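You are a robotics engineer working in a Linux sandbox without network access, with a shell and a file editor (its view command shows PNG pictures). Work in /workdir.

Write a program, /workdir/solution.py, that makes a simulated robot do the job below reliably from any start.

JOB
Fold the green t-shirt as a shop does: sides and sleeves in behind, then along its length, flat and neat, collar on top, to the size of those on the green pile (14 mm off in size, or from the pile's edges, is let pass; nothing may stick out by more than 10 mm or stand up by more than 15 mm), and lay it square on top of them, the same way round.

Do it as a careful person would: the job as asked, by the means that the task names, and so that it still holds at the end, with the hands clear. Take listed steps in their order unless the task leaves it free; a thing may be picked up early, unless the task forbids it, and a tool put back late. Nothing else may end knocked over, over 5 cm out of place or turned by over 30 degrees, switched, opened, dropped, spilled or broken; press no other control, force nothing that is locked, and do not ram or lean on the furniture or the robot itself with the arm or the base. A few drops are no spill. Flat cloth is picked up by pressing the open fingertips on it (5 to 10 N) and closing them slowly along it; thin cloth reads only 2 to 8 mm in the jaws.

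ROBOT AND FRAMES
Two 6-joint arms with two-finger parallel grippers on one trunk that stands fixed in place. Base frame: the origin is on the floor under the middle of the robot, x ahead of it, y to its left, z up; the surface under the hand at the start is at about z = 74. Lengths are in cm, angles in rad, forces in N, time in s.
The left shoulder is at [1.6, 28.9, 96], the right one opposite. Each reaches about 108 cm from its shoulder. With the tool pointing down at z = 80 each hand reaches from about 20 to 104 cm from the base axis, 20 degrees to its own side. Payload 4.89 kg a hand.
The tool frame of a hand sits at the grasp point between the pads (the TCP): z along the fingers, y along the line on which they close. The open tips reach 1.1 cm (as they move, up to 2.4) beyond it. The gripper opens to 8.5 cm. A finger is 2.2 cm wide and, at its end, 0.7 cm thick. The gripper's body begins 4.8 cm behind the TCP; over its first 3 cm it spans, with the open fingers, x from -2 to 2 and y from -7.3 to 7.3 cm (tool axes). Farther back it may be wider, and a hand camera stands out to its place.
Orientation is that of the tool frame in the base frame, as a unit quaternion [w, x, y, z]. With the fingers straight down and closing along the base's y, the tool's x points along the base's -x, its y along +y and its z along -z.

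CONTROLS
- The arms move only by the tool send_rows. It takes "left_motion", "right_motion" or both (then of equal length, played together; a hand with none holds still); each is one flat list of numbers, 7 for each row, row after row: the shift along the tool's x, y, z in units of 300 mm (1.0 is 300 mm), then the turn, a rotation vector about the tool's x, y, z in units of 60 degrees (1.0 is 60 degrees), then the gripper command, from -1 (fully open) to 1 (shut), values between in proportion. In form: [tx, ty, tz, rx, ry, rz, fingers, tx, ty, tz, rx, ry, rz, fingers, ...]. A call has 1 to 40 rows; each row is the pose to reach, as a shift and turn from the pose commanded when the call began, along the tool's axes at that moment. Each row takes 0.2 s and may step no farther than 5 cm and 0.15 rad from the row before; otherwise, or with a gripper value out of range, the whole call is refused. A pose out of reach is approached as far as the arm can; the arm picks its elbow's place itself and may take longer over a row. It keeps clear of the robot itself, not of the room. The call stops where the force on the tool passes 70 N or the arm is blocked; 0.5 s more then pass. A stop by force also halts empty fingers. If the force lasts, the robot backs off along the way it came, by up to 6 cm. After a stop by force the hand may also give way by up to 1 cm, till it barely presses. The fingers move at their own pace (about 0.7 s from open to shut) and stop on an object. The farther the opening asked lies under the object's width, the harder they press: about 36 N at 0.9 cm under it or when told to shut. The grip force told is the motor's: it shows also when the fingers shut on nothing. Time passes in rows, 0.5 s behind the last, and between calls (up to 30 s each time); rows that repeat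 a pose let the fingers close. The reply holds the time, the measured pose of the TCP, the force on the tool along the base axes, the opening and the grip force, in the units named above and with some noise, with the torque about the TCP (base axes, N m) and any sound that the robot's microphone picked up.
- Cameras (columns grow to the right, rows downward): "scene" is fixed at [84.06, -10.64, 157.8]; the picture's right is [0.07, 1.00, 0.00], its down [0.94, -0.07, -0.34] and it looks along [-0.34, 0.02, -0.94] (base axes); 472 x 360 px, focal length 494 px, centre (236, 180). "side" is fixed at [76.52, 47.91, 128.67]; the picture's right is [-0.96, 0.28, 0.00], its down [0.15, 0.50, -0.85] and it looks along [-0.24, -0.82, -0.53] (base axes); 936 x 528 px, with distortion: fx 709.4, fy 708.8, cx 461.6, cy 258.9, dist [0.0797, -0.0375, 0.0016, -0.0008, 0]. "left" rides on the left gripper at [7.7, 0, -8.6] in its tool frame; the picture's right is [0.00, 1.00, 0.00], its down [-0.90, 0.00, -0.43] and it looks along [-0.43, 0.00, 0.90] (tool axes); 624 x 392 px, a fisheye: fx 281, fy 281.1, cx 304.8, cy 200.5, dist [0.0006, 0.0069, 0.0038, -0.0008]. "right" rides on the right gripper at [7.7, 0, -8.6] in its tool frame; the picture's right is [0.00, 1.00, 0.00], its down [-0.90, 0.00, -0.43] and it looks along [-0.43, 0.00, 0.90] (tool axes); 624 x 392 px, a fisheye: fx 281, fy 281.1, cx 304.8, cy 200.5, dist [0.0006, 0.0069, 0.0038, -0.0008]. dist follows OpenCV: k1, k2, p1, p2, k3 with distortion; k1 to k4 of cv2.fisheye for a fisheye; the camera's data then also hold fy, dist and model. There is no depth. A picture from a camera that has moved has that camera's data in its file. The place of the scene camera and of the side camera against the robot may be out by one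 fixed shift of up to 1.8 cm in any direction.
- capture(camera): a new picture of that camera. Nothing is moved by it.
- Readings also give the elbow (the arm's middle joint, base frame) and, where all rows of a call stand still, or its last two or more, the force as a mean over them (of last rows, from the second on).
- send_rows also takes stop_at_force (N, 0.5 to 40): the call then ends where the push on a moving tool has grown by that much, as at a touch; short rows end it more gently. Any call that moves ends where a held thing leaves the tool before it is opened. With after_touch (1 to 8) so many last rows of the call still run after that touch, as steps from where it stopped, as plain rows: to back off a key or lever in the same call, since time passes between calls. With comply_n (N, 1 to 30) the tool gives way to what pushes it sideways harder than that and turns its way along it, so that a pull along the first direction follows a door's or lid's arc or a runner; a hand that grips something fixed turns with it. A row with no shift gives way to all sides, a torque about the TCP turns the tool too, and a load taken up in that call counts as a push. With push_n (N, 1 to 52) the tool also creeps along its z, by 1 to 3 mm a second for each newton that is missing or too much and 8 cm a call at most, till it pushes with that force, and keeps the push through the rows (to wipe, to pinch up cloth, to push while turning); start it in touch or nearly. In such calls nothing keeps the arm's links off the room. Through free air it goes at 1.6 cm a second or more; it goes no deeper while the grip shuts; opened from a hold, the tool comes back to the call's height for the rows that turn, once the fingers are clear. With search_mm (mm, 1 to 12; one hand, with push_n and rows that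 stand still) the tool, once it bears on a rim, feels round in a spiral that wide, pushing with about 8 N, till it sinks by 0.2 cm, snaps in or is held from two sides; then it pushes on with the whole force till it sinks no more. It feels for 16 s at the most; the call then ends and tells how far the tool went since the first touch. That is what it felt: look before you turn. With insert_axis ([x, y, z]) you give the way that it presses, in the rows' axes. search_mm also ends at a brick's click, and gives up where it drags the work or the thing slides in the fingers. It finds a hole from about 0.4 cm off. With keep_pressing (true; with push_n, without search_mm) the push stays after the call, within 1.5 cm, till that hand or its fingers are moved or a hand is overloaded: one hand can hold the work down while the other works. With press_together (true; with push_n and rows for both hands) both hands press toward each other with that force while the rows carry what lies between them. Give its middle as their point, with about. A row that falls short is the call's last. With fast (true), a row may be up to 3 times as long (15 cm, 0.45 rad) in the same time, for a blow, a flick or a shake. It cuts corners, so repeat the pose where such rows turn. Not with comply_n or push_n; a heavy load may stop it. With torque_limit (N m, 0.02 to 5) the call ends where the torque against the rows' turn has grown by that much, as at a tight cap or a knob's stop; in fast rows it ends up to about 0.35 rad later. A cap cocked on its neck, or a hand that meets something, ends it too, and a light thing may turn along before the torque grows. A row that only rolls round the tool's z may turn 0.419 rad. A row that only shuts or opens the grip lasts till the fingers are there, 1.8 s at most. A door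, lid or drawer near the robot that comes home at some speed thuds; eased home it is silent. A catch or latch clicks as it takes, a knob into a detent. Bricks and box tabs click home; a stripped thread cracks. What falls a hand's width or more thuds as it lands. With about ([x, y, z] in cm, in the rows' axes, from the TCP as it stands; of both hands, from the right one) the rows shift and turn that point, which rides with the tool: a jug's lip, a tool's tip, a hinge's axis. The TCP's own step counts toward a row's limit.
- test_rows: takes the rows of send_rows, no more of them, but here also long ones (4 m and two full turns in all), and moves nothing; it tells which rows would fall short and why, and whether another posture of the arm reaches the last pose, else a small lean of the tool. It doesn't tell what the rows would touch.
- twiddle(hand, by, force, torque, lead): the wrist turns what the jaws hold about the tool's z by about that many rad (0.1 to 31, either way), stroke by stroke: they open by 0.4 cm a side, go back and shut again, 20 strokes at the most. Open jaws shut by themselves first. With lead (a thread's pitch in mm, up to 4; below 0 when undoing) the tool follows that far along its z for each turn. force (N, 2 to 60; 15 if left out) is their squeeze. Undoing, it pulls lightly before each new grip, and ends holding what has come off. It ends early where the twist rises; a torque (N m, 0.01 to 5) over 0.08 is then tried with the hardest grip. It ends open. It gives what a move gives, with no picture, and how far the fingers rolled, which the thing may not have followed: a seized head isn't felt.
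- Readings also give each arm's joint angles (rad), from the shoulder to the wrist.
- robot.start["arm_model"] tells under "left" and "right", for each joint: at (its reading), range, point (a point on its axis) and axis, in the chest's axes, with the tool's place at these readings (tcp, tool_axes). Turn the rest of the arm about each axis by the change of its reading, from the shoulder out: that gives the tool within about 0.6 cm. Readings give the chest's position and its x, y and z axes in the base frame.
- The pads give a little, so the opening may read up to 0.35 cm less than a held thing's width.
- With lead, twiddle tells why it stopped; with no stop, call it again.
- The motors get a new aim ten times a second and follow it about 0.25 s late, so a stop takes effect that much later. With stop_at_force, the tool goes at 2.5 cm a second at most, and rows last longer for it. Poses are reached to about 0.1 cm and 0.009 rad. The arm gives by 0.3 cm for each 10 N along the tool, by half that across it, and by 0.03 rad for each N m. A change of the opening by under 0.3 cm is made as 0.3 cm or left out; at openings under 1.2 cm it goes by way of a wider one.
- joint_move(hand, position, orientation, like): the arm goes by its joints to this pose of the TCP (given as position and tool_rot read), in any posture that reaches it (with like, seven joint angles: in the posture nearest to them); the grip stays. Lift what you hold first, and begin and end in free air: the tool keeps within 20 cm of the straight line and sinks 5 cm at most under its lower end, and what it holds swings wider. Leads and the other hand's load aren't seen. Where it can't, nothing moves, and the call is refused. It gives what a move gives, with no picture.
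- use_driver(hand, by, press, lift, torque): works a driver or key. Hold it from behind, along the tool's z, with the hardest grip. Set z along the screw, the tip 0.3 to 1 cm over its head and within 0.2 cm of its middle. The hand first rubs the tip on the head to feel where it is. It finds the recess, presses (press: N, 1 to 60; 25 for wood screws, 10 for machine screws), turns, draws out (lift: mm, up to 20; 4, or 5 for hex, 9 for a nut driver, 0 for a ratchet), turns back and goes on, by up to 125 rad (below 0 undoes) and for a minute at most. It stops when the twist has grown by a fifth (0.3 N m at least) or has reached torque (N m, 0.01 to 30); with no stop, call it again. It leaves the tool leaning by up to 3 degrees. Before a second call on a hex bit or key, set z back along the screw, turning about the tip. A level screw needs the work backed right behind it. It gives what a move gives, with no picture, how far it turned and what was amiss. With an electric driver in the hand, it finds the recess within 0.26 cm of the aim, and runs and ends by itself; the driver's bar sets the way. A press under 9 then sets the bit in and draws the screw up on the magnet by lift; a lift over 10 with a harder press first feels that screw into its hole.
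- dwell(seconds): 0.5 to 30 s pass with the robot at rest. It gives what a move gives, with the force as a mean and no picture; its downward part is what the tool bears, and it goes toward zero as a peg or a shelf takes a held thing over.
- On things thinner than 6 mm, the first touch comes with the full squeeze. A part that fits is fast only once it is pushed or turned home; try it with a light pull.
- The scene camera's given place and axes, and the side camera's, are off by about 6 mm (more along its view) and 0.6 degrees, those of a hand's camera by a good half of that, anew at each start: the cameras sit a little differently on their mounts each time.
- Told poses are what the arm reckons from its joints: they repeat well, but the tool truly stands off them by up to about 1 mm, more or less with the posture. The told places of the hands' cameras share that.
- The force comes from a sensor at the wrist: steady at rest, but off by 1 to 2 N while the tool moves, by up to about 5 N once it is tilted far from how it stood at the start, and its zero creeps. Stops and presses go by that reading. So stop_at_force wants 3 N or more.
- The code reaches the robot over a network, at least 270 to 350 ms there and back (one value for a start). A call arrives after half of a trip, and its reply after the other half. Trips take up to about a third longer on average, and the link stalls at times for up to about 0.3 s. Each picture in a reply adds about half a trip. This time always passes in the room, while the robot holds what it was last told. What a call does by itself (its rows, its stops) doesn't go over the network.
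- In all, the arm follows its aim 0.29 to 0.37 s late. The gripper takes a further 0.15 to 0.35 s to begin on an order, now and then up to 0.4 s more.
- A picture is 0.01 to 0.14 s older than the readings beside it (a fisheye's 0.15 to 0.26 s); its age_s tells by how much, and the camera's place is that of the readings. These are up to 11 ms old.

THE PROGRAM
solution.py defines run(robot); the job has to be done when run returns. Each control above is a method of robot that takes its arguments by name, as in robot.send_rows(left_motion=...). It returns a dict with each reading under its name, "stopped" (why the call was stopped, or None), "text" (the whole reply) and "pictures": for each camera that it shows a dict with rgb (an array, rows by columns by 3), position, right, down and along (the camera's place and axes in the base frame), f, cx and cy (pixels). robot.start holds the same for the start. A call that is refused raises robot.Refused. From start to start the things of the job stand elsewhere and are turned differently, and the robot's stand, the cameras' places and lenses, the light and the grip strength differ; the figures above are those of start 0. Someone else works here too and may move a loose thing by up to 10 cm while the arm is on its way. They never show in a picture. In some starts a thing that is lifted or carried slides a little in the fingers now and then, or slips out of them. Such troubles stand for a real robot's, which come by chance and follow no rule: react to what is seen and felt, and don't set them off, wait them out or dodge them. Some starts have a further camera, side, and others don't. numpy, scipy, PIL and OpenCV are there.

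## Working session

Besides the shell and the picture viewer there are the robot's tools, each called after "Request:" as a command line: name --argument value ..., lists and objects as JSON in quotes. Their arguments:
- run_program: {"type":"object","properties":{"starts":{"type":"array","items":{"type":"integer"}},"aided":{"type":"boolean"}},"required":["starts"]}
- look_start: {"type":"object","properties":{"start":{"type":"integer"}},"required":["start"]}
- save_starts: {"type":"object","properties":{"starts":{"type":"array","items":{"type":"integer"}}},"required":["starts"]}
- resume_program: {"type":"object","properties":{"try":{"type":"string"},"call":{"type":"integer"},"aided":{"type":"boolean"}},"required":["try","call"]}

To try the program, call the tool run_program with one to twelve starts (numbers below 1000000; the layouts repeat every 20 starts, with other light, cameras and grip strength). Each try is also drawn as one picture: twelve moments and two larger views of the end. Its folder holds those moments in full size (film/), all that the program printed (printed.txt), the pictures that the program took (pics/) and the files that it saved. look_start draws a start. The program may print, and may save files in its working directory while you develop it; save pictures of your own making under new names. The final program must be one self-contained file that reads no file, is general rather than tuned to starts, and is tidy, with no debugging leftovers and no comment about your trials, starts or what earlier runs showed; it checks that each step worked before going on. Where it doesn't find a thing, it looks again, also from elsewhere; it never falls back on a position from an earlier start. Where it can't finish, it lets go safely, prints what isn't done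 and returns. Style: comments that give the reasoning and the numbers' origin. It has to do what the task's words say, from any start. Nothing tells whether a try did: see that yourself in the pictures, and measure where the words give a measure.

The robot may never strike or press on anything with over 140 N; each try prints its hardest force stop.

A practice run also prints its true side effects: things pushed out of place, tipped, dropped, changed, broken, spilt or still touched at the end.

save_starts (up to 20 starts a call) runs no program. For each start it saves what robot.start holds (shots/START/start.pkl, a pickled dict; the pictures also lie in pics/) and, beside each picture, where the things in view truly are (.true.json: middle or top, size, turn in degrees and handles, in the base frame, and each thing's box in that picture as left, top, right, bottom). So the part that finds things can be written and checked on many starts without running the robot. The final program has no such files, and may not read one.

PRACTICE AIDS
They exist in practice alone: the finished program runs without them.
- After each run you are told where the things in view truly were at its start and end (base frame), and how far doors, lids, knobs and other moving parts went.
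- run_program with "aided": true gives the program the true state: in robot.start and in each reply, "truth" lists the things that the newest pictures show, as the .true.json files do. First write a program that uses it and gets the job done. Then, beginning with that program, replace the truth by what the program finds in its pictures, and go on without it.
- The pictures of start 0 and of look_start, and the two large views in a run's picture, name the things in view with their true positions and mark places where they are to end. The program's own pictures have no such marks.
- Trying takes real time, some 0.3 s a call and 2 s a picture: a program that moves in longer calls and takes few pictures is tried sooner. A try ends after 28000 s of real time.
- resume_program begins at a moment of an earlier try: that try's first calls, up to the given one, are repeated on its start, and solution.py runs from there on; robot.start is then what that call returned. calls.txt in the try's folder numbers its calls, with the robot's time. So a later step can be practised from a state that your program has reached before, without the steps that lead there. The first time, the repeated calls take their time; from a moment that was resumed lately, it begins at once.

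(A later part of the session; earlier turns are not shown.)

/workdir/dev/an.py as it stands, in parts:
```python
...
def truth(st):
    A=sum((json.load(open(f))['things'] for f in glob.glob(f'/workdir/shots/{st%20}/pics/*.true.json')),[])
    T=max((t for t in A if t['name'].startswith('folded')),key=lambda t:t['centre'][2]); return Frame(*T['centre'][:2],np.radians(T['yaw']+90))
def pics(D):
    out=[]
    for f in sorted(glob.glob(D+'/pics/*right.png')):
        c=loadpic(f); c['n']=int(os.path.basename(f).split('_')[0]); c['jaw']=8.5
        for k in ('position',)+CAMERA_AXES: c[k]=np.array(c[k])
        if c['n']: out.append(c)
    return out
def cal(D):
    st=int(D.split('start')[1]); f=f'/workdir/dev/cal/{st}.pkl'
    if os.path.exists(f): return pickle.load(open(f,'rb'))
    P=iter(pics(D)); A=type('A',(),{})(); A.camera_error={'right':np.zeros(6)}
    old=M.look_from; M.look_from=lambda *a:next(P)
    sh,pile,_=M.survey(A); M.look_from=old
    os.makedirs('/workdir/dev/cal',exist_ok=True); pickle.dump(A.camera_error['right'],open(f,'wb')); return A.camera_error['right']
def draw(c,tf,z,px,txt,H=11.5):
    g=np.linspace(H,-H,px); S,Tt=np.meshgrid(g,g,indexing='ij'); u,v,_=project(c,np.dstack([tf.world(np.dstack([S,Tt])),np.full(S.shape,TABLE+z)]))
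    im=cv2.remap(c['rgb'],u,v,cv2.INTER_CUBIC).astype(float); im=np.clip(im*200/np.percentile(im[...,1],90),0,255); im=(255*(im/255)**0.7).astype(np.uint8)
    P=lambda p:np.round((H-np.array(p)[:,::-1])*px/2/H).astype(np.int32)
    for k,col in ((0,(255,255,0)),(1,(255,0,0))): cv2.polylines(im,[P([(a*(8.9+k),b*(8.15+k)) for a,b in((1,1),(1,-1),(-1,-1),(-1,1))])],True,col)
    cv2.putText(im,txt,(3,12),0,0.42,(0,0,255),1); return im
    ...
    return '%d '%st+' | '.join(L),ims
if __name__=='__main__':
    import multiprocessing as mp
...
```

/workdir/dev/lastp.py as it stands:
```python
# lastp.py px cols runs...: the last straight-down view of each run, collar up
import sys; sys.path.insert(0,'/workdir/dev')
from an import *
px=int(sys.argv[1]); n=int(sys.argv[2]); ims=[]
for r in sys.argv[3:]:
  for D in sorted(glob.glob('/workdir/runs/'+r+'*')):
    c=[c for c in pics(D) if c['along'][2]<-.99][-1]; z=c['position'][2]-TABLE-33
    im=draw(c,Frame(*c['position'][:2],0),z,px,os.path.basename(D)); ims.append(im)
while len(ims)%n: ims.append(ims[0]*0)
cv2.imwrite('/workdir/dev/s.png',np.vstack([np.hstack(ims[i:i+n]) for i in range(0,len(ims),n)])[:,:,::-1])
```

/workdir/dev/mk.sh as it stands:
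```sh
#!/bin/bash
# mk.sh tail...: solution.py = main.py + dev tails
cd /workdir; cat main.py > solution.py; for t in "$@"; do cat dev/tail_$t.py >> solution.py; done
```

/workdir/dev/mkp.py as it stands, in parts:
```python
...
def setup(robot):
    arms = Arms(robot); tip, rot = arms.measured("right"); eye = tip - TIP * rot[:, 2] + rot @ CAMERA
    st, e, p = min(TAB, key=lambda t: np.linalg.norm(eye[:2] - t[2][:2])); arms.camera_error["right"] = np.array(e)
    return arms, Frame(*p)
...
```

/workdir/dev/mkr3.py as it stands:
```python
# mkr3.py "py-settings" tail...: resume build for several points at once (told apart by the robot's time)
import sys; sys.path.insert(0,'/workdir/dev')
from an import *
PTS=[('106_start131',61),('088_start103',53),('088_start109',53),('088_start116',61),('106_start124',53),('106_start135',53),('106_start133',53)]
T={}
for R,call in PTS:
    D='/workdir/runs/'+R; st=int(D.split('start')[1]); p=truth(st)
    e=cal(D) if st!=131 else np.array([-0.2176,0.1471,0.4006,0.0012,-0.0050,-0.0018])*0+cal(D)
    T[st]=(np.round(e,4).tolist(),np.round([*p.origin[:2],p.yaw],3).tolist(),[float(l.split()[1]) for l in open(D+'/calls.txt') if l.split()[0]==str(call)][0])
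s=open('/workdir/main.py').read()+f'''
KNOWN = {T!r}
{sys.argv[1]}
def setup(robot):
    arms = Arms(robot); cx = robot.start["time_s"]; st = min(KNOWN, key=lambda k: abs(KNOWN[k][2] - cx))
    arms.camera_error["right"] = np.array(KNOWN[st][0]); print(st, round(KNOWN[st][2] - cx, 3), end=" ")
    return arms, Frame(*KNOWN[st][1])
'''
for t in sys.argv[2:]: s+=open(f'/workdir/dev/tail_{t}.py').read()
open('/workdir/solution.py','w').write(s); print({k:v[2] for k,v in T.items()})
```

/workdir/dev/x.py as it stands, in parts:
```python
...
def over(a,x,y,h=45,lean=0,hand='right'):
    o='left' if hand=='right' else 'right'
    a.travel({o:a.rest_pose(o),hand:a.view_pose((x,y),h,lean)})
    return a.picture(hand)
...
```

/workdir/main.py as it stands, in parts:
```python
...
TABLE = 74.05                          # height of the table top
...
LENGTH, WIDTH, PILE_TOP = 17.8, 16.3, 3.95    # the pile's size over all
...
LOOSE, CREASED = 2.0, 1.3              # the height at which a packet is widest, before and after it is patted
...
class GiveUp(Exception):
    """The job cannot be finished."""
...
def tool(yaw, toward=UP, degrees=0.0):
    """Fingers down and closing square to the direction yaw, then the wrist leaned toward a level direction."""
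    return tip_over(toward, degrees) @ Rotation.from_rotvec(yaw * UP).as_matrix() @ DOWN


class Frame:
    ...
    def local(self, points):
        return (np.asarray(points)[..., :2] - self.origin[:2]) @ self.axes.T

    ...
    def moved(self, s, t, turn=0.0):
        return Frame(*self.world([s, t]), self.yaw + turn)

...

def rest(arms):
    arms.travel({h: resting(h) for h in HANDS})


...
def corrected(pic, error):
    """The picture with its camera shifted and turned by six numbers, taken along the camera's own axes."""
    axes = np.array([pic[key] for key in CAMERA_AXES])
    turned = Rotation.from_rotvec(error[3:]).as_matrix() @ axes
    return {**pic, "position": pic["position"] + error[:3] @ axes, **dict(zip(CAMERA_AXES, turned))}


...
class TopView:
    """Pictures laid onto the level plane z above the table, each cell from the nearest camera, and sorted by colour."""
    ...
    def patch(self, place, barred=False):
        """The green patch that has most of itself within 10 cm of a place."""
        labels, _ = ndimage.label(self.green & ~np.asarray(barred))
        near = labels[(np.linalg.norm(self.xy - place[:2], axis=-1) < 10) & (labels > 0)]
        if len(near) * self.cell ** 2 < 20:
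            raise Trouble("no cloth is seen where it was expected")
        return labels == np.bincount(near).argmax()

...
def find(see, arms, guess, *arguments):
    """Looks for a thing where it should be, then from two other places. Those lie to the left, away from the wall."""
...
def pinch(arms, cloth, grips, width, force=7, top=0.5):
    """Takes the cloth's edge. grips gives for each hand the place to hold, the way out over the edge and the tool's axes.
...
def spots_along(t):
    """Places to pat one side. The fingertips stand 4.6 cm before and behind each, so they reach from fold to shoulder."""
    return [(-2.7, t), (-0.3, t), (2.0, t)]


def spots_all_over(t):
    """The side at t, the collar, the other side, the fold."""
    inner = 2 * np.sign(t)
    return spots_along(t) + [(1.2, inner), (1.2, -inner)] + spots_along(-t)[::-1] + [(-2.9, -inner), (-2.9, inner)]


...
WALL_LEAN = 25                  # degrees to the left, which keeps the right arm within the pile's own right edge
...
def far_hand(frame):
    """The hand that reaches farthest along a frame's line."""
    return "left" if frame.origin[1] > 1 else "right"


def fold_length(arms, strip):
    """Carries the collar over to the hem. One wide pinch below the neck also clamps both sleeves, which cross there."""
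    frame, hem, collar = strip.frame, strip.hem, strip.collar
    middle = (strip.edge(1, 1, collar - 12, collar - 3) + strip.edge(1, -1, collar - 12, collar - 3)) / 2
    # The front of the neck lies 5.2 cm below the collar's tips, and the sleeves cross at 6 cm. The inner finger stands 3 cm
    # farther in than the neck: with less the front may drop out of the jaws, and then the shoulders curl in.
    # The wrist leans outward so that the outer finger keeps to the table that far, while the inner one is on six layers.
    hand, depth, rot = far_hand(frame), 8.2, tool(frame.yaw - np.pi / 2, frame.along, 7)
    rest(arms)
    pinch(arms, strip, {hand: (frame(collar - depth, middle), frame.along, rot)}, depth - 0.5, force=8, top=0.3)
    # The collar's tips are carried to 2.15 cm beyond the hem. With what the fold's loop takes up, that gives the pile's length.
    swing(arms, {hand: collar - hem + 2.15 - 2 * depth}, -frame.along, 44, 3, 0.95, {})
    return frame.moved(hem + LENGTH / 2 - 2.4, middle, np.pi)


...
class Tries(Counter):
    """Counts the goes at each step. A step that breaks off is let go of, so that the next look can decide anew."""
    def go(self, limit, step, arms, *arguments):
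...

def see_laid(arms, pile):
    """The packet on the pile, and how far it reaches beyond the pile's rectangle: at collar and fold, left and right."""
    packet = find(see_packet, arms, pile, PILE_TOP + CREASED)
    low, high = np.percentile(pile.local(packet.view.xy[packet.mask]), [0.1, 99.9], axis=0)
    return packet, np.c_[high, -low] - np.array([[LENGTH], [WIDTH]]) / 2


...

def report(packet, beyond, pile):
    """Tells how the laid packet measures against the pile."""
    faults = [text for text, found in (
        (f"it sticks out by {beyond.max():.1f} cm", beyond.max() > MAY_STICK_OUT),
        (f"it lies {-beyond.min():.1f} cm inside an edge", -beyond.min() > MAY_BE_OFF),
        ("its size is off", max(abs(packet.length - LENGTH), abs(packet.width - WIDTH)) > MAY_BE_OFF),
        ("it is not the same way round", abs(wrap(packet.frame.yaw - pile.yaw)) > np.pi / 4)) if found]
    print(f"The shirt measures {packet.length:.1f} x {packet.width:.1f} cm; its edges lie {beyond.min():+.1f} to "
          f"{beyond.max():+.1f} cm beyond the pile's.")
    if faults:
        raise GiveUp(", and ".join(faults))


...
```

```bash
cd /workdir && for d in runs/09[0-9]_* runs/100_*; do echo "== $d: $(grep -A12 '^def run' $d/solution.py | tail -n +15 | grep -v 'setup\|^def\|^$\|^--' | cut -c1-170 | tr -s ' ' | tr '\n' ';' | cut -c1-420)"; cat $d/printed.txt | tr -s ' ' | tr '\n' ';' | cut -c1-330; echo; done; python3 - <<'EOF'
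import json,glob
for f in glob.glob('/workdir/shots/0/pics/*scene*.true.json'):
    for t in json.load(open(f))['things']:
        if t['name'].startswith('folded'): print(t)
EOF
sed -n 128,152p runs/119_start140/calls.txt | cut -d' ' -f2 | tr '\n' ' '
```

```text
== runs/090_start102:  tell(arms, pile); for name, g in (("right", RIGHT), ("mid", MID), ("left", LEFT)):; pats(arms, pile, PILE_TOP, WALL_LEAN, g); tell(arms, pile, name);
 top 6.95 C-0.3 F-0.2 L+0.2 R-0.3 +1; -2.7 -6.4 [1.9, -4.3, 10.0] -0.3 -6.4 [1.3, -3.6, 9.9] 2.0 -6.4 [1.9, -4.2, 8.4]; top 6.95right C-0.4 F-0.1 L-0.5 R+0.4 -0; 1.2 2 [-1.0, -1.8, 11.8] 1.2 -2 [0.4, -2.4, 7.4] -2.9 -2 [1.7, -2.8, 7.9] -2.9 2 [1.7, -1.7, 8.6]; top 6.85mid C-0.4 F-0.0 L-0.5 R+0.4 -0; -2.7 6.4 [0.2, -0.4, 8.5] -0.

== runs/091_start100:  tell(arms, pile); for name, g in (("right", RIGHT), ("mid", MID), ("left", LEFT)):; pats(arms, pile, PILE_TOP, WALL_LEAN, g); tell(arms, pile, name);
 top 7.15 C-0.1 F-0.1 L+0.3 R-0.4 -1; -2.7 -6.4 [-3.8, -3.6, 10.5] -0.3 -6.4 [-3.5, -4.0, 10.3] 2.0 -6.4 [-3.0, -3.0, 10.5]; top 7.05right C-0.2 F-0.0 L-0.5 R+0.2 -1; 1.2 2 [-2.0, 0.6, 9.9] 1.2 -2 [-2.6, -1.9, 10.6] -2.9 -2 [-1.3, -2.5, 10.3] -2.9 2 [-0.5, -1.3, 9.8]; top 6.85mid C-0.3 F+0.1 L-0.4 R+0.2 -1; -2.7 6.4 [0.4, 1.5, 1

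== runs/092_start102:  for name, g in (("mid", MID), ("left", LEFT), ("right", RIGHT), ("r1", RIGHT[1:2]), ("right", RIGHT), ("l1", LEFT[1:2]), ("left", LEFT), ("r1", RIGHT[1:2])):; pats(arms, pile, PILE_TOP, WALL_LEAN, g); tell(arms, pile, name);
 top 6.95mid C-0.4 F-0.0 L+0.2 R-0.3 +0; top 6.55left C-0.3 F-0.1 L+1.6 R-0.9 +0; top 6.45right C-0.3 F-0.0 L+1.6 R-0.8 -0; top 6.45r1 C-0.3 F-0.0 L+1.6 R-0.8 -0; top 6.45right C-0.3 F-0.0 L+1.6 R-0.8 -0; top 6.45l1 C-0.3 F-0.0 L+2.0 R-0.8 -0; top 6.45left C-0.4 F-0.1 L+2.2 R-0.5 +0; top 6.45r1 C-0.4 F-0.1 L+2.2 R-0.5 +0;

== runs/093_start100:  for name, g in (("mid", MID), ("left", LEFT), ("right", RIGHT), ("r1", RIGHT[1:2]), ("right", RIGHT), ("l1", LEFT[1:2]), ("left", LEFT), ("r1", RIGHT[1:2])):; pats(arms, pile, PILE_TOP, WALL_LEAN, g); tell(arms, pile, name);
 top 6.95mid C-0.3 F+0.1 L+0.3 R-0.5 -1; top 6.95left C-0.3 F+0.1 L+1.1 R-0.7 -0; top 6.75right C-0.3 F+0.0 L+1.1 R-0.6 -0; top 6.75r1 C-0.2 F+0.0 L+1.1 R-0.7 -0; top 6.65right C-0.2 F+0.0 L+1.2 R-0.7 -0; top 6.65l1 C-0.3 F+0.0 L+1.5 R-0.6 +0; top 6.65left C-0.4 F+0.1 L+2.0 R-0.6 +0; top 6.65r1 C-0.4 F+0.1 L+2.0 R-0.6 +0;

== runs/094_start102:  p = tell(arms, pile); for name in ("left", "right", "mid", "left", "right"):; w = p.width / 2; g = {"left": [(s, w - 1.2, 0) for s in (-2.7, -0.3, 2)], "right": [(s, 1.0 - w, 25) for s in (-2.7, -0.3, 2)],; "mid": [(1.2, 2, 10), (1.2, -2, 18), (-2.9, -2, 18), (-2.9, 2, 10)]}[name]; pats(arms, p.frame, PILE_TOP, g); p = tell(arms, pile, name + " w%.1f" % p.width);
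 top 6.95 C-0.4 F-0.2 L+0.1 R-0.3 +1; top 6.55left w15.5 C-0.4 F-0.1 L+1.8 R-0.8 +0; top 6.55right w16.9 C-0.3 F-0.1 L+1.8 R-0.8 +0; top 6.45mid w16.9 C-0.4 F+0.1 L+2.0 R-0.8 +0; top 6.55left w17.2 C-0.4 F+0.1 L+1.8 R-0.1 -1; top 6.55right w17.8 C-0.4 F+0.1 L+1.9 R-0.1 -0;

== runs/095_start100:  p = tell(arms, pile); for name in ("left", "right", "mid", "left", "right"):; w = p.width / 2; g = {"left": [(s, w - 1.2, 0) for s in (-2.7, -0.3, 2)], "right": [(s, 1.0 - w, 25) for s in (-2.7, -0.3, 2)],; "mid": [(1.2, 2, 10), (1.2, -2, 18), (-2.9, -2, 18), (-2.9, 2, 10)]}[name]; pats(arms, p.frame, PILE_TOP, g); p = tell(arms, pile, name + " w%.1f" % p.width);
 top 7.15 C-0.1 F-0.1 L+0.3 R-0.5 -1; top 7.15left w15.9 C-0.1 F-0.1 L+0.9 R-0.7 -1; top 6.65right w16.6 C-0.1 F-0.1 L+1.0 R-0.7 -1; top 6.65mid w16.6 C-0.2 F+0.0 L+1.0 R-0.7 -1; top 6.65left w16.7 C-0.3 F+0.0 L+1.3 R-0.3 -0; top 6.65right w17.2 C-0.3 F+0.0 L+1.4 R-0.4 -0;

== runs/096_start102:  S = (-2.7, -0.3, 2); for t in (5.2, -5.2, 6.4, -4.8, -4.8):; pats(arms, pile, PILE_TOP, [(s, t, 25) for s in S]); p = tell(arms, pile, "t %.1f" % t);
 top 6.65t 5.2 C-0.4 F-0.0 L+1.3 R-0.8 +0; top 6.55t -5.2 C-0.4 F+0.0 L+0.7 R-0.8 +0; top 6.45t 6.4 C-0.5 F+0.0 L+1.8 R-0.8 +0; top 6.45t -4.8 C-0.5 F+0.1 L+1.3 R-0.8 +0; top 6.45t -4.8 C-0.5 F+0.2 L+0.8 R-0.9 +0;

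== runs/097_start100:  S = (-2.7, -0.3, 2); for t in (5.2, -5.2, 6.4, -4.8, -4.8):; pats(arms, pile, PILE_TOP, [(s, t, 25) for s in S]); p = tell(arms, pile, "t %.1f" % t);
 top 7.15t 5.2 C-0.2 F+0.0 L+1.0 R-0.7 -1; top 6.65t -5.2 C-0.3 F+0.1 L+0.6 R-0.7 -1; top 6.45t 6.4 C-0.3 F+0.1 L+1.2 R-0.7 -0; top 6.45t -4.8 C-0.4 F+0.3 L+0.8 R-0.8 -1; top 6.45t -4.8 C-0.4 F+0.3 L+0.5 R-0.7 +0;

== runs/098_start102:  report(*square_up(arms, pile), pile);
 top 6.95 C-0.4 F-0.2 L+0.1 R-0.3; top 6.45 C-0.4 F-0.0 L+0.5 R-0.6; top 6.45 C-0.5 F+0.1 L+0.1 R-0.3;The shirt measures 17.7 x 15.7 cm; its edges lie -0.5 to +0.1 cm beyond the pile's.;

== runs/099_start100:  report(*square_up(arms, pile), pile);
 top 7.15 C-0.1 F-0.1 L+0.3 R-0.5; top 6.55 C-0.3 F+0.1 L+0.5 R-0.7; top 6.45 C-0.3 F+0.1 L+0.1 R-0.3;The shirt measures 17.9 x 16.1 cm; its edges lie -0.3 to +0.1 cm beyond the pile's.;

== runs/100_start116:  report(*square_up(arms, pile), pile);
 top 7.25 C-0.2 F+0.0 L-0.5 R+0.4; top 6.45 C-0.0 F+0.1 L+0.3 R-0.3;The shirt measures 18.2 x 16.0 cm; its edges lie -0.3 to +0.3 cm beyond the pile's.;

{'name': 'folded green t-shirt', 'centre': [72.5, -46.5, 77.0], 'size': [16.3, 17.8, 2.0], 'yaw': -114.0, 'tilt': 0, 'foot_top_z': [76.0, 78.0], 'box': [0, 235, 82, 356]}
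{'name': 'folded green t-shirt', 'centre': [72.2, -46.4, 75.0], 'size': [16.3, 17.8, 2.0], 'yaw': -117.0, 'tilt': 0, 'foot_top_z': [73.8, 76.2], 'box': [24, 234, 92, 354]}
276.2 278.3 279.4 281.6 282.7 284.9 286.1 288.2 289.4 291.6 292.8 294.9 296.2 298.3 299.4 301.6 302.7 304.9 306.2 308.3 309.4 310.8 312.7 314.2 314.6 
```

```bash
cd /workdir && cat > dev/t23.py <<'EOF'
import sys; sys.path.insert(0,'/workdir/dev')
from an import *
D='/workdir/runs/119_start140'; e=cal(D); tf=truth(140); ims=[]
for c in pics(D):
    if c['n'] in (137,158,185,197): ims.append(draw(corrected(c,e),tf,3.2 if c['n']==137 else 5.25,400,str(c['n'])))
cv2.imwrite('/workdir/dev/s.png',np.hstack(ims)[:,:,::-1])
EOF
python3 dev/t23.py
```

```text
(no output)
```

View /workdir/dev/s.png

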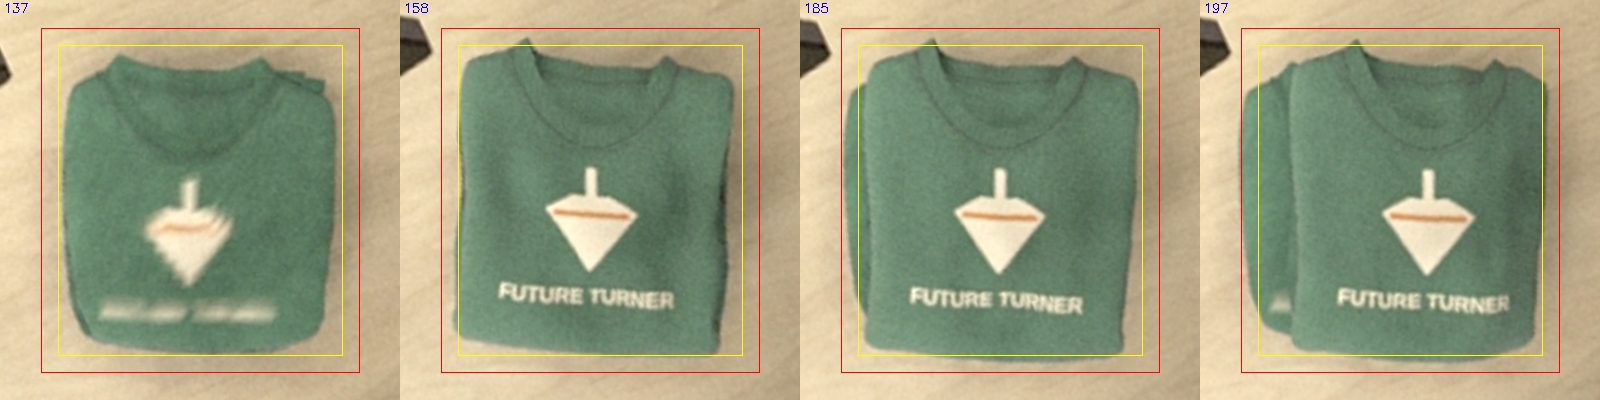

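```bash
cd /workdir && cat > dev/t24.py <<'EOF'
import sys; sys.path.insert(0,'/workdir/dev')
from an import *
def margins(V,m,frame):
    t=frame.local(V.xy)[...,1]
    return [1,-1]*(np.percentile(t[m],[99.9,.1])-np.median(t[V.print&m]))
def one(D):
    st=int(D.split('start')[1]); e=cal(D); tf=truth(st); o=[]; ref=None
    for c in pics(D):
        if c['along'][2]>-.99: continue
        raw=c['position'][2]-TABLE-33; c=corrected(c,e); p=c['position'][:2]
        if abs(raw-5.25)>.3: continue
        V=TopView([c],p,(24,24),5.25); m=V.patch(p); g=margins(V,m,tf)
        if ref is None: ref=g; o.append('[%.1f %.1f]'%tuple(g))
        else: o.append('%+.1f%+.1f'%tuple(g-ref))
    return os.path.basename(D)[:3]+'/%d '%st+' '.join(o)
if __name__=='__main__':
    import multiprocessing as mp
    Ds=sorted(sum((glob.glob('/workdir/runs/'+r+'*') for r in ('088','096','097','098','099','106','119')),[]))
    print(' | '.join(mp.Pool().map(one,Ds)))
EOF
OMP_NUM_THREADS=1 python3 dev/t24.py
```

```text
088/100 [8.0 8.1] -0.4+0.9 | 088/101 [8.8 7.6] -0.0+0.2 | 088/102 [8.4 7.7] -0.0+0.3 | 088/103 [7.3 8.1] +0.2-0.0 | 088/105 [8.4 7.9] -0.0+0.1 | 088/107 [8.6 7.5] -0.1+0.3 | 088/109 [8.2 8.1] +0.0+0.1 | 088/112 [8.0 8.1] +0.1+0.1 | 088/114  | 088/116 [7.9 8.3] -0.0+0.2 | 096/102 [8.3 8.5] +0.0-0.6 -0.1+0.6 -0.0+0.0 -0.0-0.5 | 097/100 [7.7 8.9] +0.2-0.7 -0.2+0.3 +0.0-0.4 +0.2-0.8 | 098/102 [8.4 7.7] -0.1+0.2 -0.0+0.1 | 099/100 [8.0 8.1] -0.1+0.1 -0.0+0.0 | 106/120 [8.1 8.2] -0.1+0.1 | 106/122 [8.3 8.4] +0.0+0.1 | 106/124 [8.2 8.2] +0.1+0.1 +0.0+0.2 | 106/126 [8.2 7.7] +0.0+0.1 | 106/128 [8.1 8.4] -0.0+0.2 | 106/130 [8.1 7.6] -0.1+0.1 | 106/131 [9.9 8.0] +0.0+0.2 +0.1+0.2 +0.2+0.3 +0.2+0.2 | 106/133 [8.1 7.7] -0.2+0.4 | 106/135 [8.1 7.7] -0.1+0.3 | 106/137 [8.3 8.0] +0.0+0.1 | 106/138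 [8.4 7.8] +0.0+0.0 | 106/139 [8.2 7.7] -0.1+0.0 | 119/140 [7.9 8.1] +1.2-0.2 +3.0-1.3 +4.5-2.2 +5.9-2.9 +6.9-2.4 +7.2-2.0 | 119/141 [8.2 8.0] -0.1+0.4 | 119/143 [7.9 8.2] -0.0-0.0 | 119/145 [8.2 8.1] -0.1+0.3 -0.0+0.3 | 119/147 [7.9 8.1] +0.0+0.2 | 119/149 [8.3 8.0] -0.0+0.1 | 119/151 [8.0 7.9] +0.1+0.1 | 119/152 [7.8 7.8] +0.2+0.2 | 119/154 [8.1 7.7] +0.1+0.4 | 119/156 [8.4 7.6] -0.0+0.2 | 119/157 [8.1 7.7] -0.1+0.1 | 119/159 [8.0 8.1] +0.1+0.1
```

```bash
cd /workdir && python3 - <<'EOF'
s=open('main.py').read()
old=s[s.index("def see_laid(arms, pile):"):s.index("def report(packet")]
new='''def overhang(packet, pile):
    """How far the green reaches beyond the pile's rectangle: at collar and fold, left and right."""
    low, high = np.percentile(pile.local(packet.view.xy[packet.mask]), [0.1, 99.9], axis=0)
    return np.c_[high, -low] - np.array([[LENGTH], [WIDTH]]) / 2


def square_up(arms, pile):
    """Pats the laid packet flat and into the middle of the pile. Gives the packet and the pile's frame, as last seen.

    A pat just inside a side's loop rolls that outward and draws the packet after it, by 0.2 to 0.3 cm. So the side
    that lies farther in comes first, and it is patted again while the other one hangs over.
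    The pats keep some 3 cm from the pile's sides: nearer its rounded edge, they may push it away.
    """
    tries, first_margins = Tries(), None
    while True:
        packet = find(see_packet, arms, pile, PILE_TOP + CREASED)
        edges, marks = overhang(packet, pile)[1], pile.local(packet.view.xy[packet.view.print & packet.mask])
        margins = edges - np.array([1, -1]) * np.median(marks[:, 1])
        first_margins = margins if first_margins is None else first_margins
        # Pats add 0.4 cm at most between the print and a side. More green than that is the pile, showing beside the
        # packet, and tells where the pile is now. As it lies lower, its edge reads 0.7 cm short.
        for side, edge, added in zip((1, -1), edges, margins - first_margins):
            if added > 0.7:
                pile = pile.moved(0, side * (edge + 0.7))
        left, right = overhang(packet, pile)[1]
        side = 1 if left < right else -1
        if overhang(packet, pile).max() > WIDTH / 4:
            raise GiveUp("it lies beside the pile's middle")
        if tries[pat] == 6 or tries[pat] and (max(left, right) < 0.4 or abs(left - right) < 0.6):
            return packet, pile
        spots = spots_along(5 * side)[::1 if max(left, right) > 0.7 else 2] if tries[pat] else spots_all_over(5.3 * side)
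        tries.go(6, pat, arms, pile, spots, PILE_TOP, WALL_LEAN)


'''
s=s.replace(old,new)
s=s.replace('''def report(packet, beyond, pile):
    """Tells how the laid packet measures against the pile."""
''','''def report(packet, pile):
    """Tells how the laid packet measures against the pile."""
    beyond = overhang(packet, pile)
''').replace("report(*square_up(arms, pile), pile)","report(*square_up(arms, pile))")
open('main.py','w').write(s)
EOF
cat > dev/tail_q.py <<'EOF'

_sp = see_packet
def see_packet(arms, guess, z):
    p = _sp(arms, guess, z); print("| L%+.1f R%+.1f" % tuple(overhang(p, guess)[1]), end=""); T = sorted(getattr(arms, "truth", []), key=lambda t: -t["centre"][2])
    print(" pile", *["%+.1f" % guess.local(t["centre"])[1] for t in T if t["name"].startswith("folded")], end=" ")
    return p
def run(robot):
    arms, pile = setup(robot)
    report(*square_up(arms, pile.moved(-0.1, 0.1, np.radians(-0.5))))
EOF
python3 dev/mkp.py 140 truth q; awk 'length>128' main.py
```

```text
140 [120, 127, 152, 163, 174, 185, 196, 207]
```

Request:
resume_program --try "119_start140" --call 126 --aided true

```text
start 140: the program ran to its end; ended at 318 s after 28 calls; force stops 0; side effects: none; picture: runs/121_start140/film.png
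truly, at the start (base frame, cm): green t-shirt middle [75.6, -7.5, 74.2], its own corners (two of the hem, then the upper outer ends) [[56.2, 4.4, 74.2], [58.6, -22.4, 74.4], [86.1, -27.5, 74.3], [82.5, 14.1, 74.3]], the middle of its top edge [91.6, -6.1, 74.2], 100% lying open; duster middle [71.2, 28.1, 75.8], its own corners [[68.7, 39.2, 74.5], [70.5, 29.6, 74.1], [80.1, 19.6, 74.8], [65.1, 30.9, 74.3]], 25% lying open; folded green t-shirt middle [72.5, -46.5, 77.0], turned -114.0 degrees; folded green t-shirt middle [72.2, -46.4, 75.0], turned -117.0 degrees
truly, at the end (base frame, cm): green t-shirt middle [72.0, -45.8, 79.0], its own corners (two of the hem, then the upper outer ends) [[79.8, -46.0, 79.0], [76.8, -51.5, 78.9], [75.9, -43.2, 79.4], [72.7, -50.9, 79.0]], the middle of its top edge [80.0, -49.6, 78.2], 30% lying open; folded green t-shirt middle [72.5, -46.5, 77.0], turned -114.0 degrees; folded green t-shirt middle [72.2, -46.4, 75.0], turned -117.0 degrees; duster middle [71.2, 28.1, 75.8], its own corners [[68.7, 39.2, 74.5], [70.5, 29.6, 74.1], [80.1, 19.6, 74.8], [65.1, 30.9, 74.3]], 25% lying open
    top 7.15| L+0.0 R-0.5 pile -0.1 -0.1     top 6.55| L+0.1 R-0.5 pile -0.1 -0.1 The shirt measures 17.9 x 15.9 cm; its edges lie -0.5 to +0.1 cm beyond the pile's.
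```

```bash
cd /workdir && sed -i 's/tries, first_margins = Tries(), None/tries, first_margins = Tries({pat: 1}), np.array([7.9, 8.1]) - WIDTH \/ 2/' solution.py && grep -c "Tries({pat" solution.py
```

```text
1
```

Request:
resume_program --try "119_start140" --call 151 --aided true

```text
start 140: the program ran to its end; ended at 353 s after 25 calls; force stops 0; side effects: none; picture: runs/122_start140/film.png
truly, at the start (base frame, cm): green t-shirt middle [75.6, -7.5, 74.2], its own corners (two of the hem, then the upper outer ends) [[56.2, 4.4, 74.2], [58.6, -22.4, 74.4], [86.1, -27.5, 74.3], [82.5, 14.1, 74.3]], the middle of its top edge [91.6, -6.1, 74.2], 100% lying open; duster middle [71.2, 28.1, 75.8], its own corners [[68.7, 39.2, 74.5], [70.5, 29.6, 74.1], [80.1, 19.6, 74.8], [65.1, 30.9, 74.3]], 25% lying open; folded green t-shirt middle [72.5, -46.5, 77.0], turned -114.0 degrees; folded green t-shirt middle [72.2, -46.4, 75.0], turned -117.0 degrees
truly, at the end (base frame, cm): green t-shirt middle [72.1, -45.2, 79.0], its own corners (two of the hem, then the upper outer ends) [[80.0, -45.4, 79.0], [77.0, -50.8, 78.9], [76.0, -42.6, 79.4], [72.8, -50.2, 79.0]], the middle of its top edge [80.2, -48.9, 78.2], 29% lying open; folded green t-shirt middle [73.2, -44.9, 77.0], turned -115.0 degrees; folded green t-shirt middle [72.7, -45.4, 75.0], turned -117.0 degrees; duster middle [71.2, 28.1, 75.8], its own corners [[68.7, 39.2, 74.5], [70.5, 29.6, 74.1], [80.1, 19.6, 74.8], [65.1, 30.9, 74.3]], 25% lying open
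    top 6.45| L+0.8 R-0.1 pile +1.6 +1.0     top 6.35| L-0.6 R+0.8 pile +0.2 -0.5     top 6.55| L-0.6 R+0.3 pile +0.2 -0.5 The shirt measures 18.0 x 15.9 cm; its edges lie -0.6 to +0.4 cm beyond the pile's.
```

```bash
cd /workdir; cp main.py dev/main_122.py; sed -i "s/^PTS=.*/PTS=[('119_start152',53),('119_start140',53),('119_start157',53),('119_start154',53)]/" dev/mkr3.py; for s in 152 140 157 154; do grep capture runs/119_start$s/calls.txt | cut -d' ' -f1 | sed -n 14p; done; python3 dev/mkr3.py "DEPTH,WIDE,LEAN,OVER,ENDZ=8.6,8.1,6.5,2.15,3" d
```

```text
54
54
54
54
{152: 120.6, 140: 118.8, 157: 120.7, 154: 120.7}
```

Request:
resume_program --try "119_start152" --call 53

```text
start 152: the program ran to its end; ended at 150 s after 15 calls; force stops 0; side effects: none; picture: runs/123_start152/film.png
truly, at the start (base frame, cm): green t-shirt middle [63.3, -2.5, 74.2], its own corners (two of the hem, then the upper outer ends) [[45.4, 11.4, 74.2], [44.8, -15.6, 74.4], [71.5, -23.6, 74.3], [72.5, 18.2, 74.3]], the middle of its top edge [79.3, -2.9, 74.2], 100% lying open; folded green t-shirt middle [55.4, -39.1, 77.0], turned -112.0 degrees; folded green t-shirt middle [55.1, -39.1, 75.0], turned -115.0 degrees; duster middle [61.2, 38.0, 75.8], its own corners [[58.7, 49.2, 74.5], [60.5, 39.5, 74.1], [70.2, 29.5, 74.8], [55.1, 40.9, 74.3]], 25% lying open
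truly, at the end (base frame, cm): green t-shirt middle [64.0, -0.2, 75.3], its own corners (two of the hem, then the upper outer ends) [[71.1, 2.3, 74.9], [71.2, -3.5, 75.0], [65.8, 4.5, 75.6], [67.3, -4.5, 75.4]], the middle of its top edge [72.6, -0.5, 74.4], 27% lying open; duster middle [61.2, 38.0, 75.8], its own corners [[58.7, 49.2, 74.5], [60.5, 39.5, 74.1], [70.2, 29.5, 74.8], [55.1, 40.9, 74.3]], 25% lying open
152 0.0 jaws [0.68] [0.45] 17.2 x 14.9 [8.4 8.8]
```

Request:
resume_program --try "119_start140" --call 53

```text
start 140: the program ran to its end; ended at 148 s after 15 calls; force stops 0; side effects: none; picture: runs/124_start140/film.png
truly, at the start (base frame, cm): green t-shirt middle [75.6, -7.5, 74.2], its own corners (two of the hem, then the upper outer ends) [[56.2, 4.4, 74.2], [58.6, -22.4, 74.4], [86.1, -27.5, 74.3], [82.5, 14.1, 74.3]], the middle of its top edge [91.6, -6.1, 74.2], 100% lying open; duster middle [71.2, 28.1, 75.8], its own corners [[68.7, 39.2, 74.5], [70.5, 29.6, 74.1], [80.1, 19.6, 74.8], [65.1, 30.9, 74.3]], 25% lying open; folded green t-shirt middle [72.5, -46.5, 77.0], turned -114.0 degrees; folded green t-shirt middle [72.2, -46.4, 75.0], turned -117.0 degrees
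truly, at the end (base frame, cm): green t-shirt middle [64.2, -0.5, 75.4], its own corners (two of the hem, then the upper outer ends) [[71.1, 2.7, 75.0], [70.5, -3.2, 74.9], [66.6, 3.8, 75.9], [67.2, -5.2, 75.5]], the middle of its top edge [72.8, -0.5, 74.3], 28% lying open; duster middle [71.2, 28.1, 75.8], its own corners [[68.7, 39.2, 74.5], [70.5, 29.6, 74.1], [80.1, 19.6, 74.8], [65.1, 30.9, 74.3]], 25% lying open
140 0.0 jaws [0.72] [0.39] 17.6 x 15.1 [8.6 9.1]
```

Request:
resume_program --try "119_start157" --call 53

```text
start 157: the program ran to its end; ended at 150 s after 15 calls; force stops 0; side effects: none; picture: runs/125_start157/film.png
truly, at the start (base frame, cm): green t-shirt middle [63.4, -4.8, 74.2], its own corners (two of the hem, then the upper outer ends) [[44.6, 7.9, 74.2], [45.7, -19.0, 74.4], [73.0, -25.3, 74.3], [71.2, 16.5, 74.3]], the middle of its top edge [79.4, -4.1, 74.2], 100% lying open; folded green t-shirt middle [54.5, -29.7, 77.0], turned -60.0 degrees; folded green t-shirt middle [54.0, -29.4, 75.0], turned -63.0 degrees; duster middle [66.2, 33.1, 75.8], its own corners [[63.7, 44.2, 74.5], [65.5, 34.6, 74.1], [75.1, 24.6, 74.8], [60.1, 35.9, 74.3]], 25% lying open
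truly, at the end (base frame, cm): green t-shirt middle [64.5, 1.0, 75.4], its own corners (two of the hem, then the upper outer ends) [[71.6, 3.8, 75.0], [71.7, -2.0, 74.9], [66.3, 5.6, 75.5], [68.2, -3.2, 75.2]], the middle of its top edge [73.0, 1.0, 74.5], 27% lying open; duster middle [66.2, 33.1, 75.8], its own corners [[63.7, 44.2, 74.5], [65.5, 34.6, 74.1], [75.1, 24.6, 74.8], [60.1, 35.9, 74.3]], 25% lying open; folded green t-shirt middle [54.5, -29.7, 77.0], turned -60.0 degrees; folded green t-shirt middle [54.0, -29.4, 75.0], turned -63.0 degrees
157 0.0 jaws [0.68] [0.42] 17.1 x 15.0 [8.3 8.7]
```

```bash
cd /workdir && python3 dev/lastp.py 330 3 123_ 124_ 125_
```

```text
(no output)
```

View /workdir/dev/s.png

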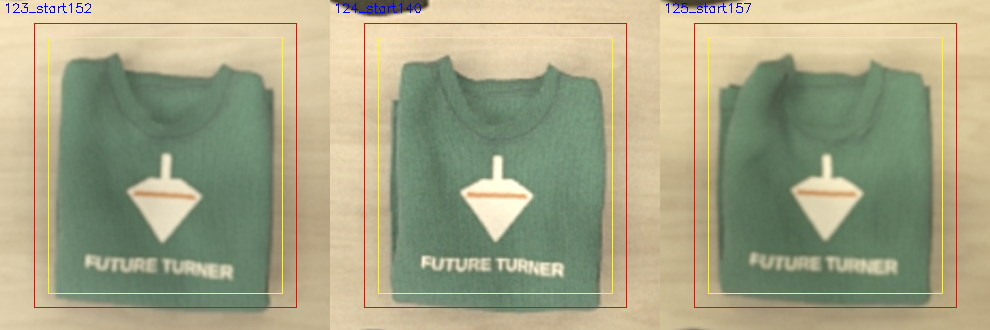

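```bash
cd /workdir && python3 - <<'EOF'
s=open('main.py').read()
old=s[s.index("    # The front of the neck lies 5.2 cm"):s.index("    rest(arms)\n    pinch(arms, strip")]
new='''    # The front of the neck lies 5.2 cm below the collar's tips, and the sleeves cross at 6 cm. The inner finger stands a
    # good 3 cm farther in than the neck: with less, the front may drop out of the jaws, and then the shoulders curl in.
    # The wrist leans outward so that the outer finger keeps to the table that far, while the inner one is on six layers.
    hand, depth, rot = far_hand(frame), 8.5, tool(frame.yaw - np.pi / 2, frame.along, 6.5)
'''
s=s.replace(old,new).replace("-frame.along, 44, 3, 0.95, {})","-frame.along, 43.5, 3, 0.95, {})")
s=s.replace('''        left, right = overhang(packet, pile)[1]
        side = 1 if left < right else -1
        if overhang(packet, pile).max() > WIDTH / 4:
''','''        beyond = overhang(packet, pile)
        left, right = beyond[1]
        side = 1 if left < right else -1
        if beyond.max() > WIDTH / 4:
''')
open('main.py','w').write(s)
EOF
dev/mk.sh; cp main.py dev/main_126.py; cmp main.py solution.py; awk 'length>128' main.py; python3 -m pyflakes main.py 2>&1 | head; OMP_NUM_THREADS=1 timeout 550 python3 dev/fake.py | cut -c1-150 | awk '{print $1,$3,$9,$11,$13,$15,$(NF-5),$(NF-4),$(NF-3)}' | tr '\n' ';'; sed -n '/^def fold_length/,/^def stroke_collar/p' main.py
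```

```text
python3.13: No module named pyflakes
0 128 1.3 3.1 -59.7 0.05 to +0.1 cm;1 128 1.3 3.9 -49.5 0.05 to +0.1 cm;2 128 1.3 3.9 -51.0 0.05 to +0.1 cm;3 128 1.6 3.9 -47.0 0.05 to +0.1 cm;4 128 1.3 3.9 -50.3 0.05 to +0.1 cm;5 128 1.3 3.9 -49.8 0.05 to +0.1 cm;6 128 1.3 3.9 -50.1 0.05 to +0.1 cm;7 128 1.3 3.9 -54.7 0.05 to +0.1 cm;8 128 1.3 3.9 -49.9 0.05 to +0.1 cm;9 128 1.3 3.9 -53.1 0.05 to +0.1 cm;10 128 1.3 3.9 -48.7 0.05 to +0.2 cm;11 128 1.3 3.9 -50.3 0.05 to +0.1 cm;12 128 1.3 3.9 -53.1 0.05 to +0.1 cm;13 128 1.3 3.9 -50.6 0.05 to +0.2 cm;14 128 1.3 3.9 -48.5 0.05 to +0.1 cm;15 128 1.3 3.9 -51.3 0.05 to +0.1 cm;16 128 1.3 3.9 -56.0 0.05 to +0.1 cm;17 128 1.3 3.9 -51.1 0.05 to +0.1 cm;18 128 1.3 3.9 -47.5 0.05 to +0.2 cm;19 128 1.4 3.9 -51.7 0.05 to +0.1 cm;def fold_length(arms, strip):
    """Carries the collar over to the hem. One wide pinch below the neck also clamps both sleeves, which cross there."""
    frame, hem, collar = strip.frame, strip.hem, strip.collar
    middle = (strip.edge(1, 1, collar - 12, collar - 3) + strip.edge(1, -1, collar - 12, collar - 3)) / 2
    # The front of the neck lies 5.2 cm below the collar's tips, and the sleeves cross at 6 cm. The inner finger stands a
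    # good 3 cm farther in than the neck: with less, the front may drop out of the jaws, and then the shoulders curl in.
    # The wrist leans outward so that the outer finger keeps to the table that far, while the inner one is on six layers.
    hand, depth, rot = far_hand(frame), 8.5, tool(frame.yaw - np.pi / 2, frame.along, 6.5)
    rest(arms)
    pinch(arms, strip, {hand: (frame(collar - depth, middle), frame.along, rot)}, depth - 0.5, force=8, top=0.3)
    # The collar's tips are carried to 2.15 cm beyond the hem. With what the fold's loop takes up, that gives the pile's length.
    swing(arms, {hand: collar - hem + 2.15 - 2 * depth}, -frame.along, 43.5, 3, 0.95, {})
    return frame.moved(hem + LENGTH / 2 - 2.4, middle, np.pi)


def stroke_collar(arms, frame):
```

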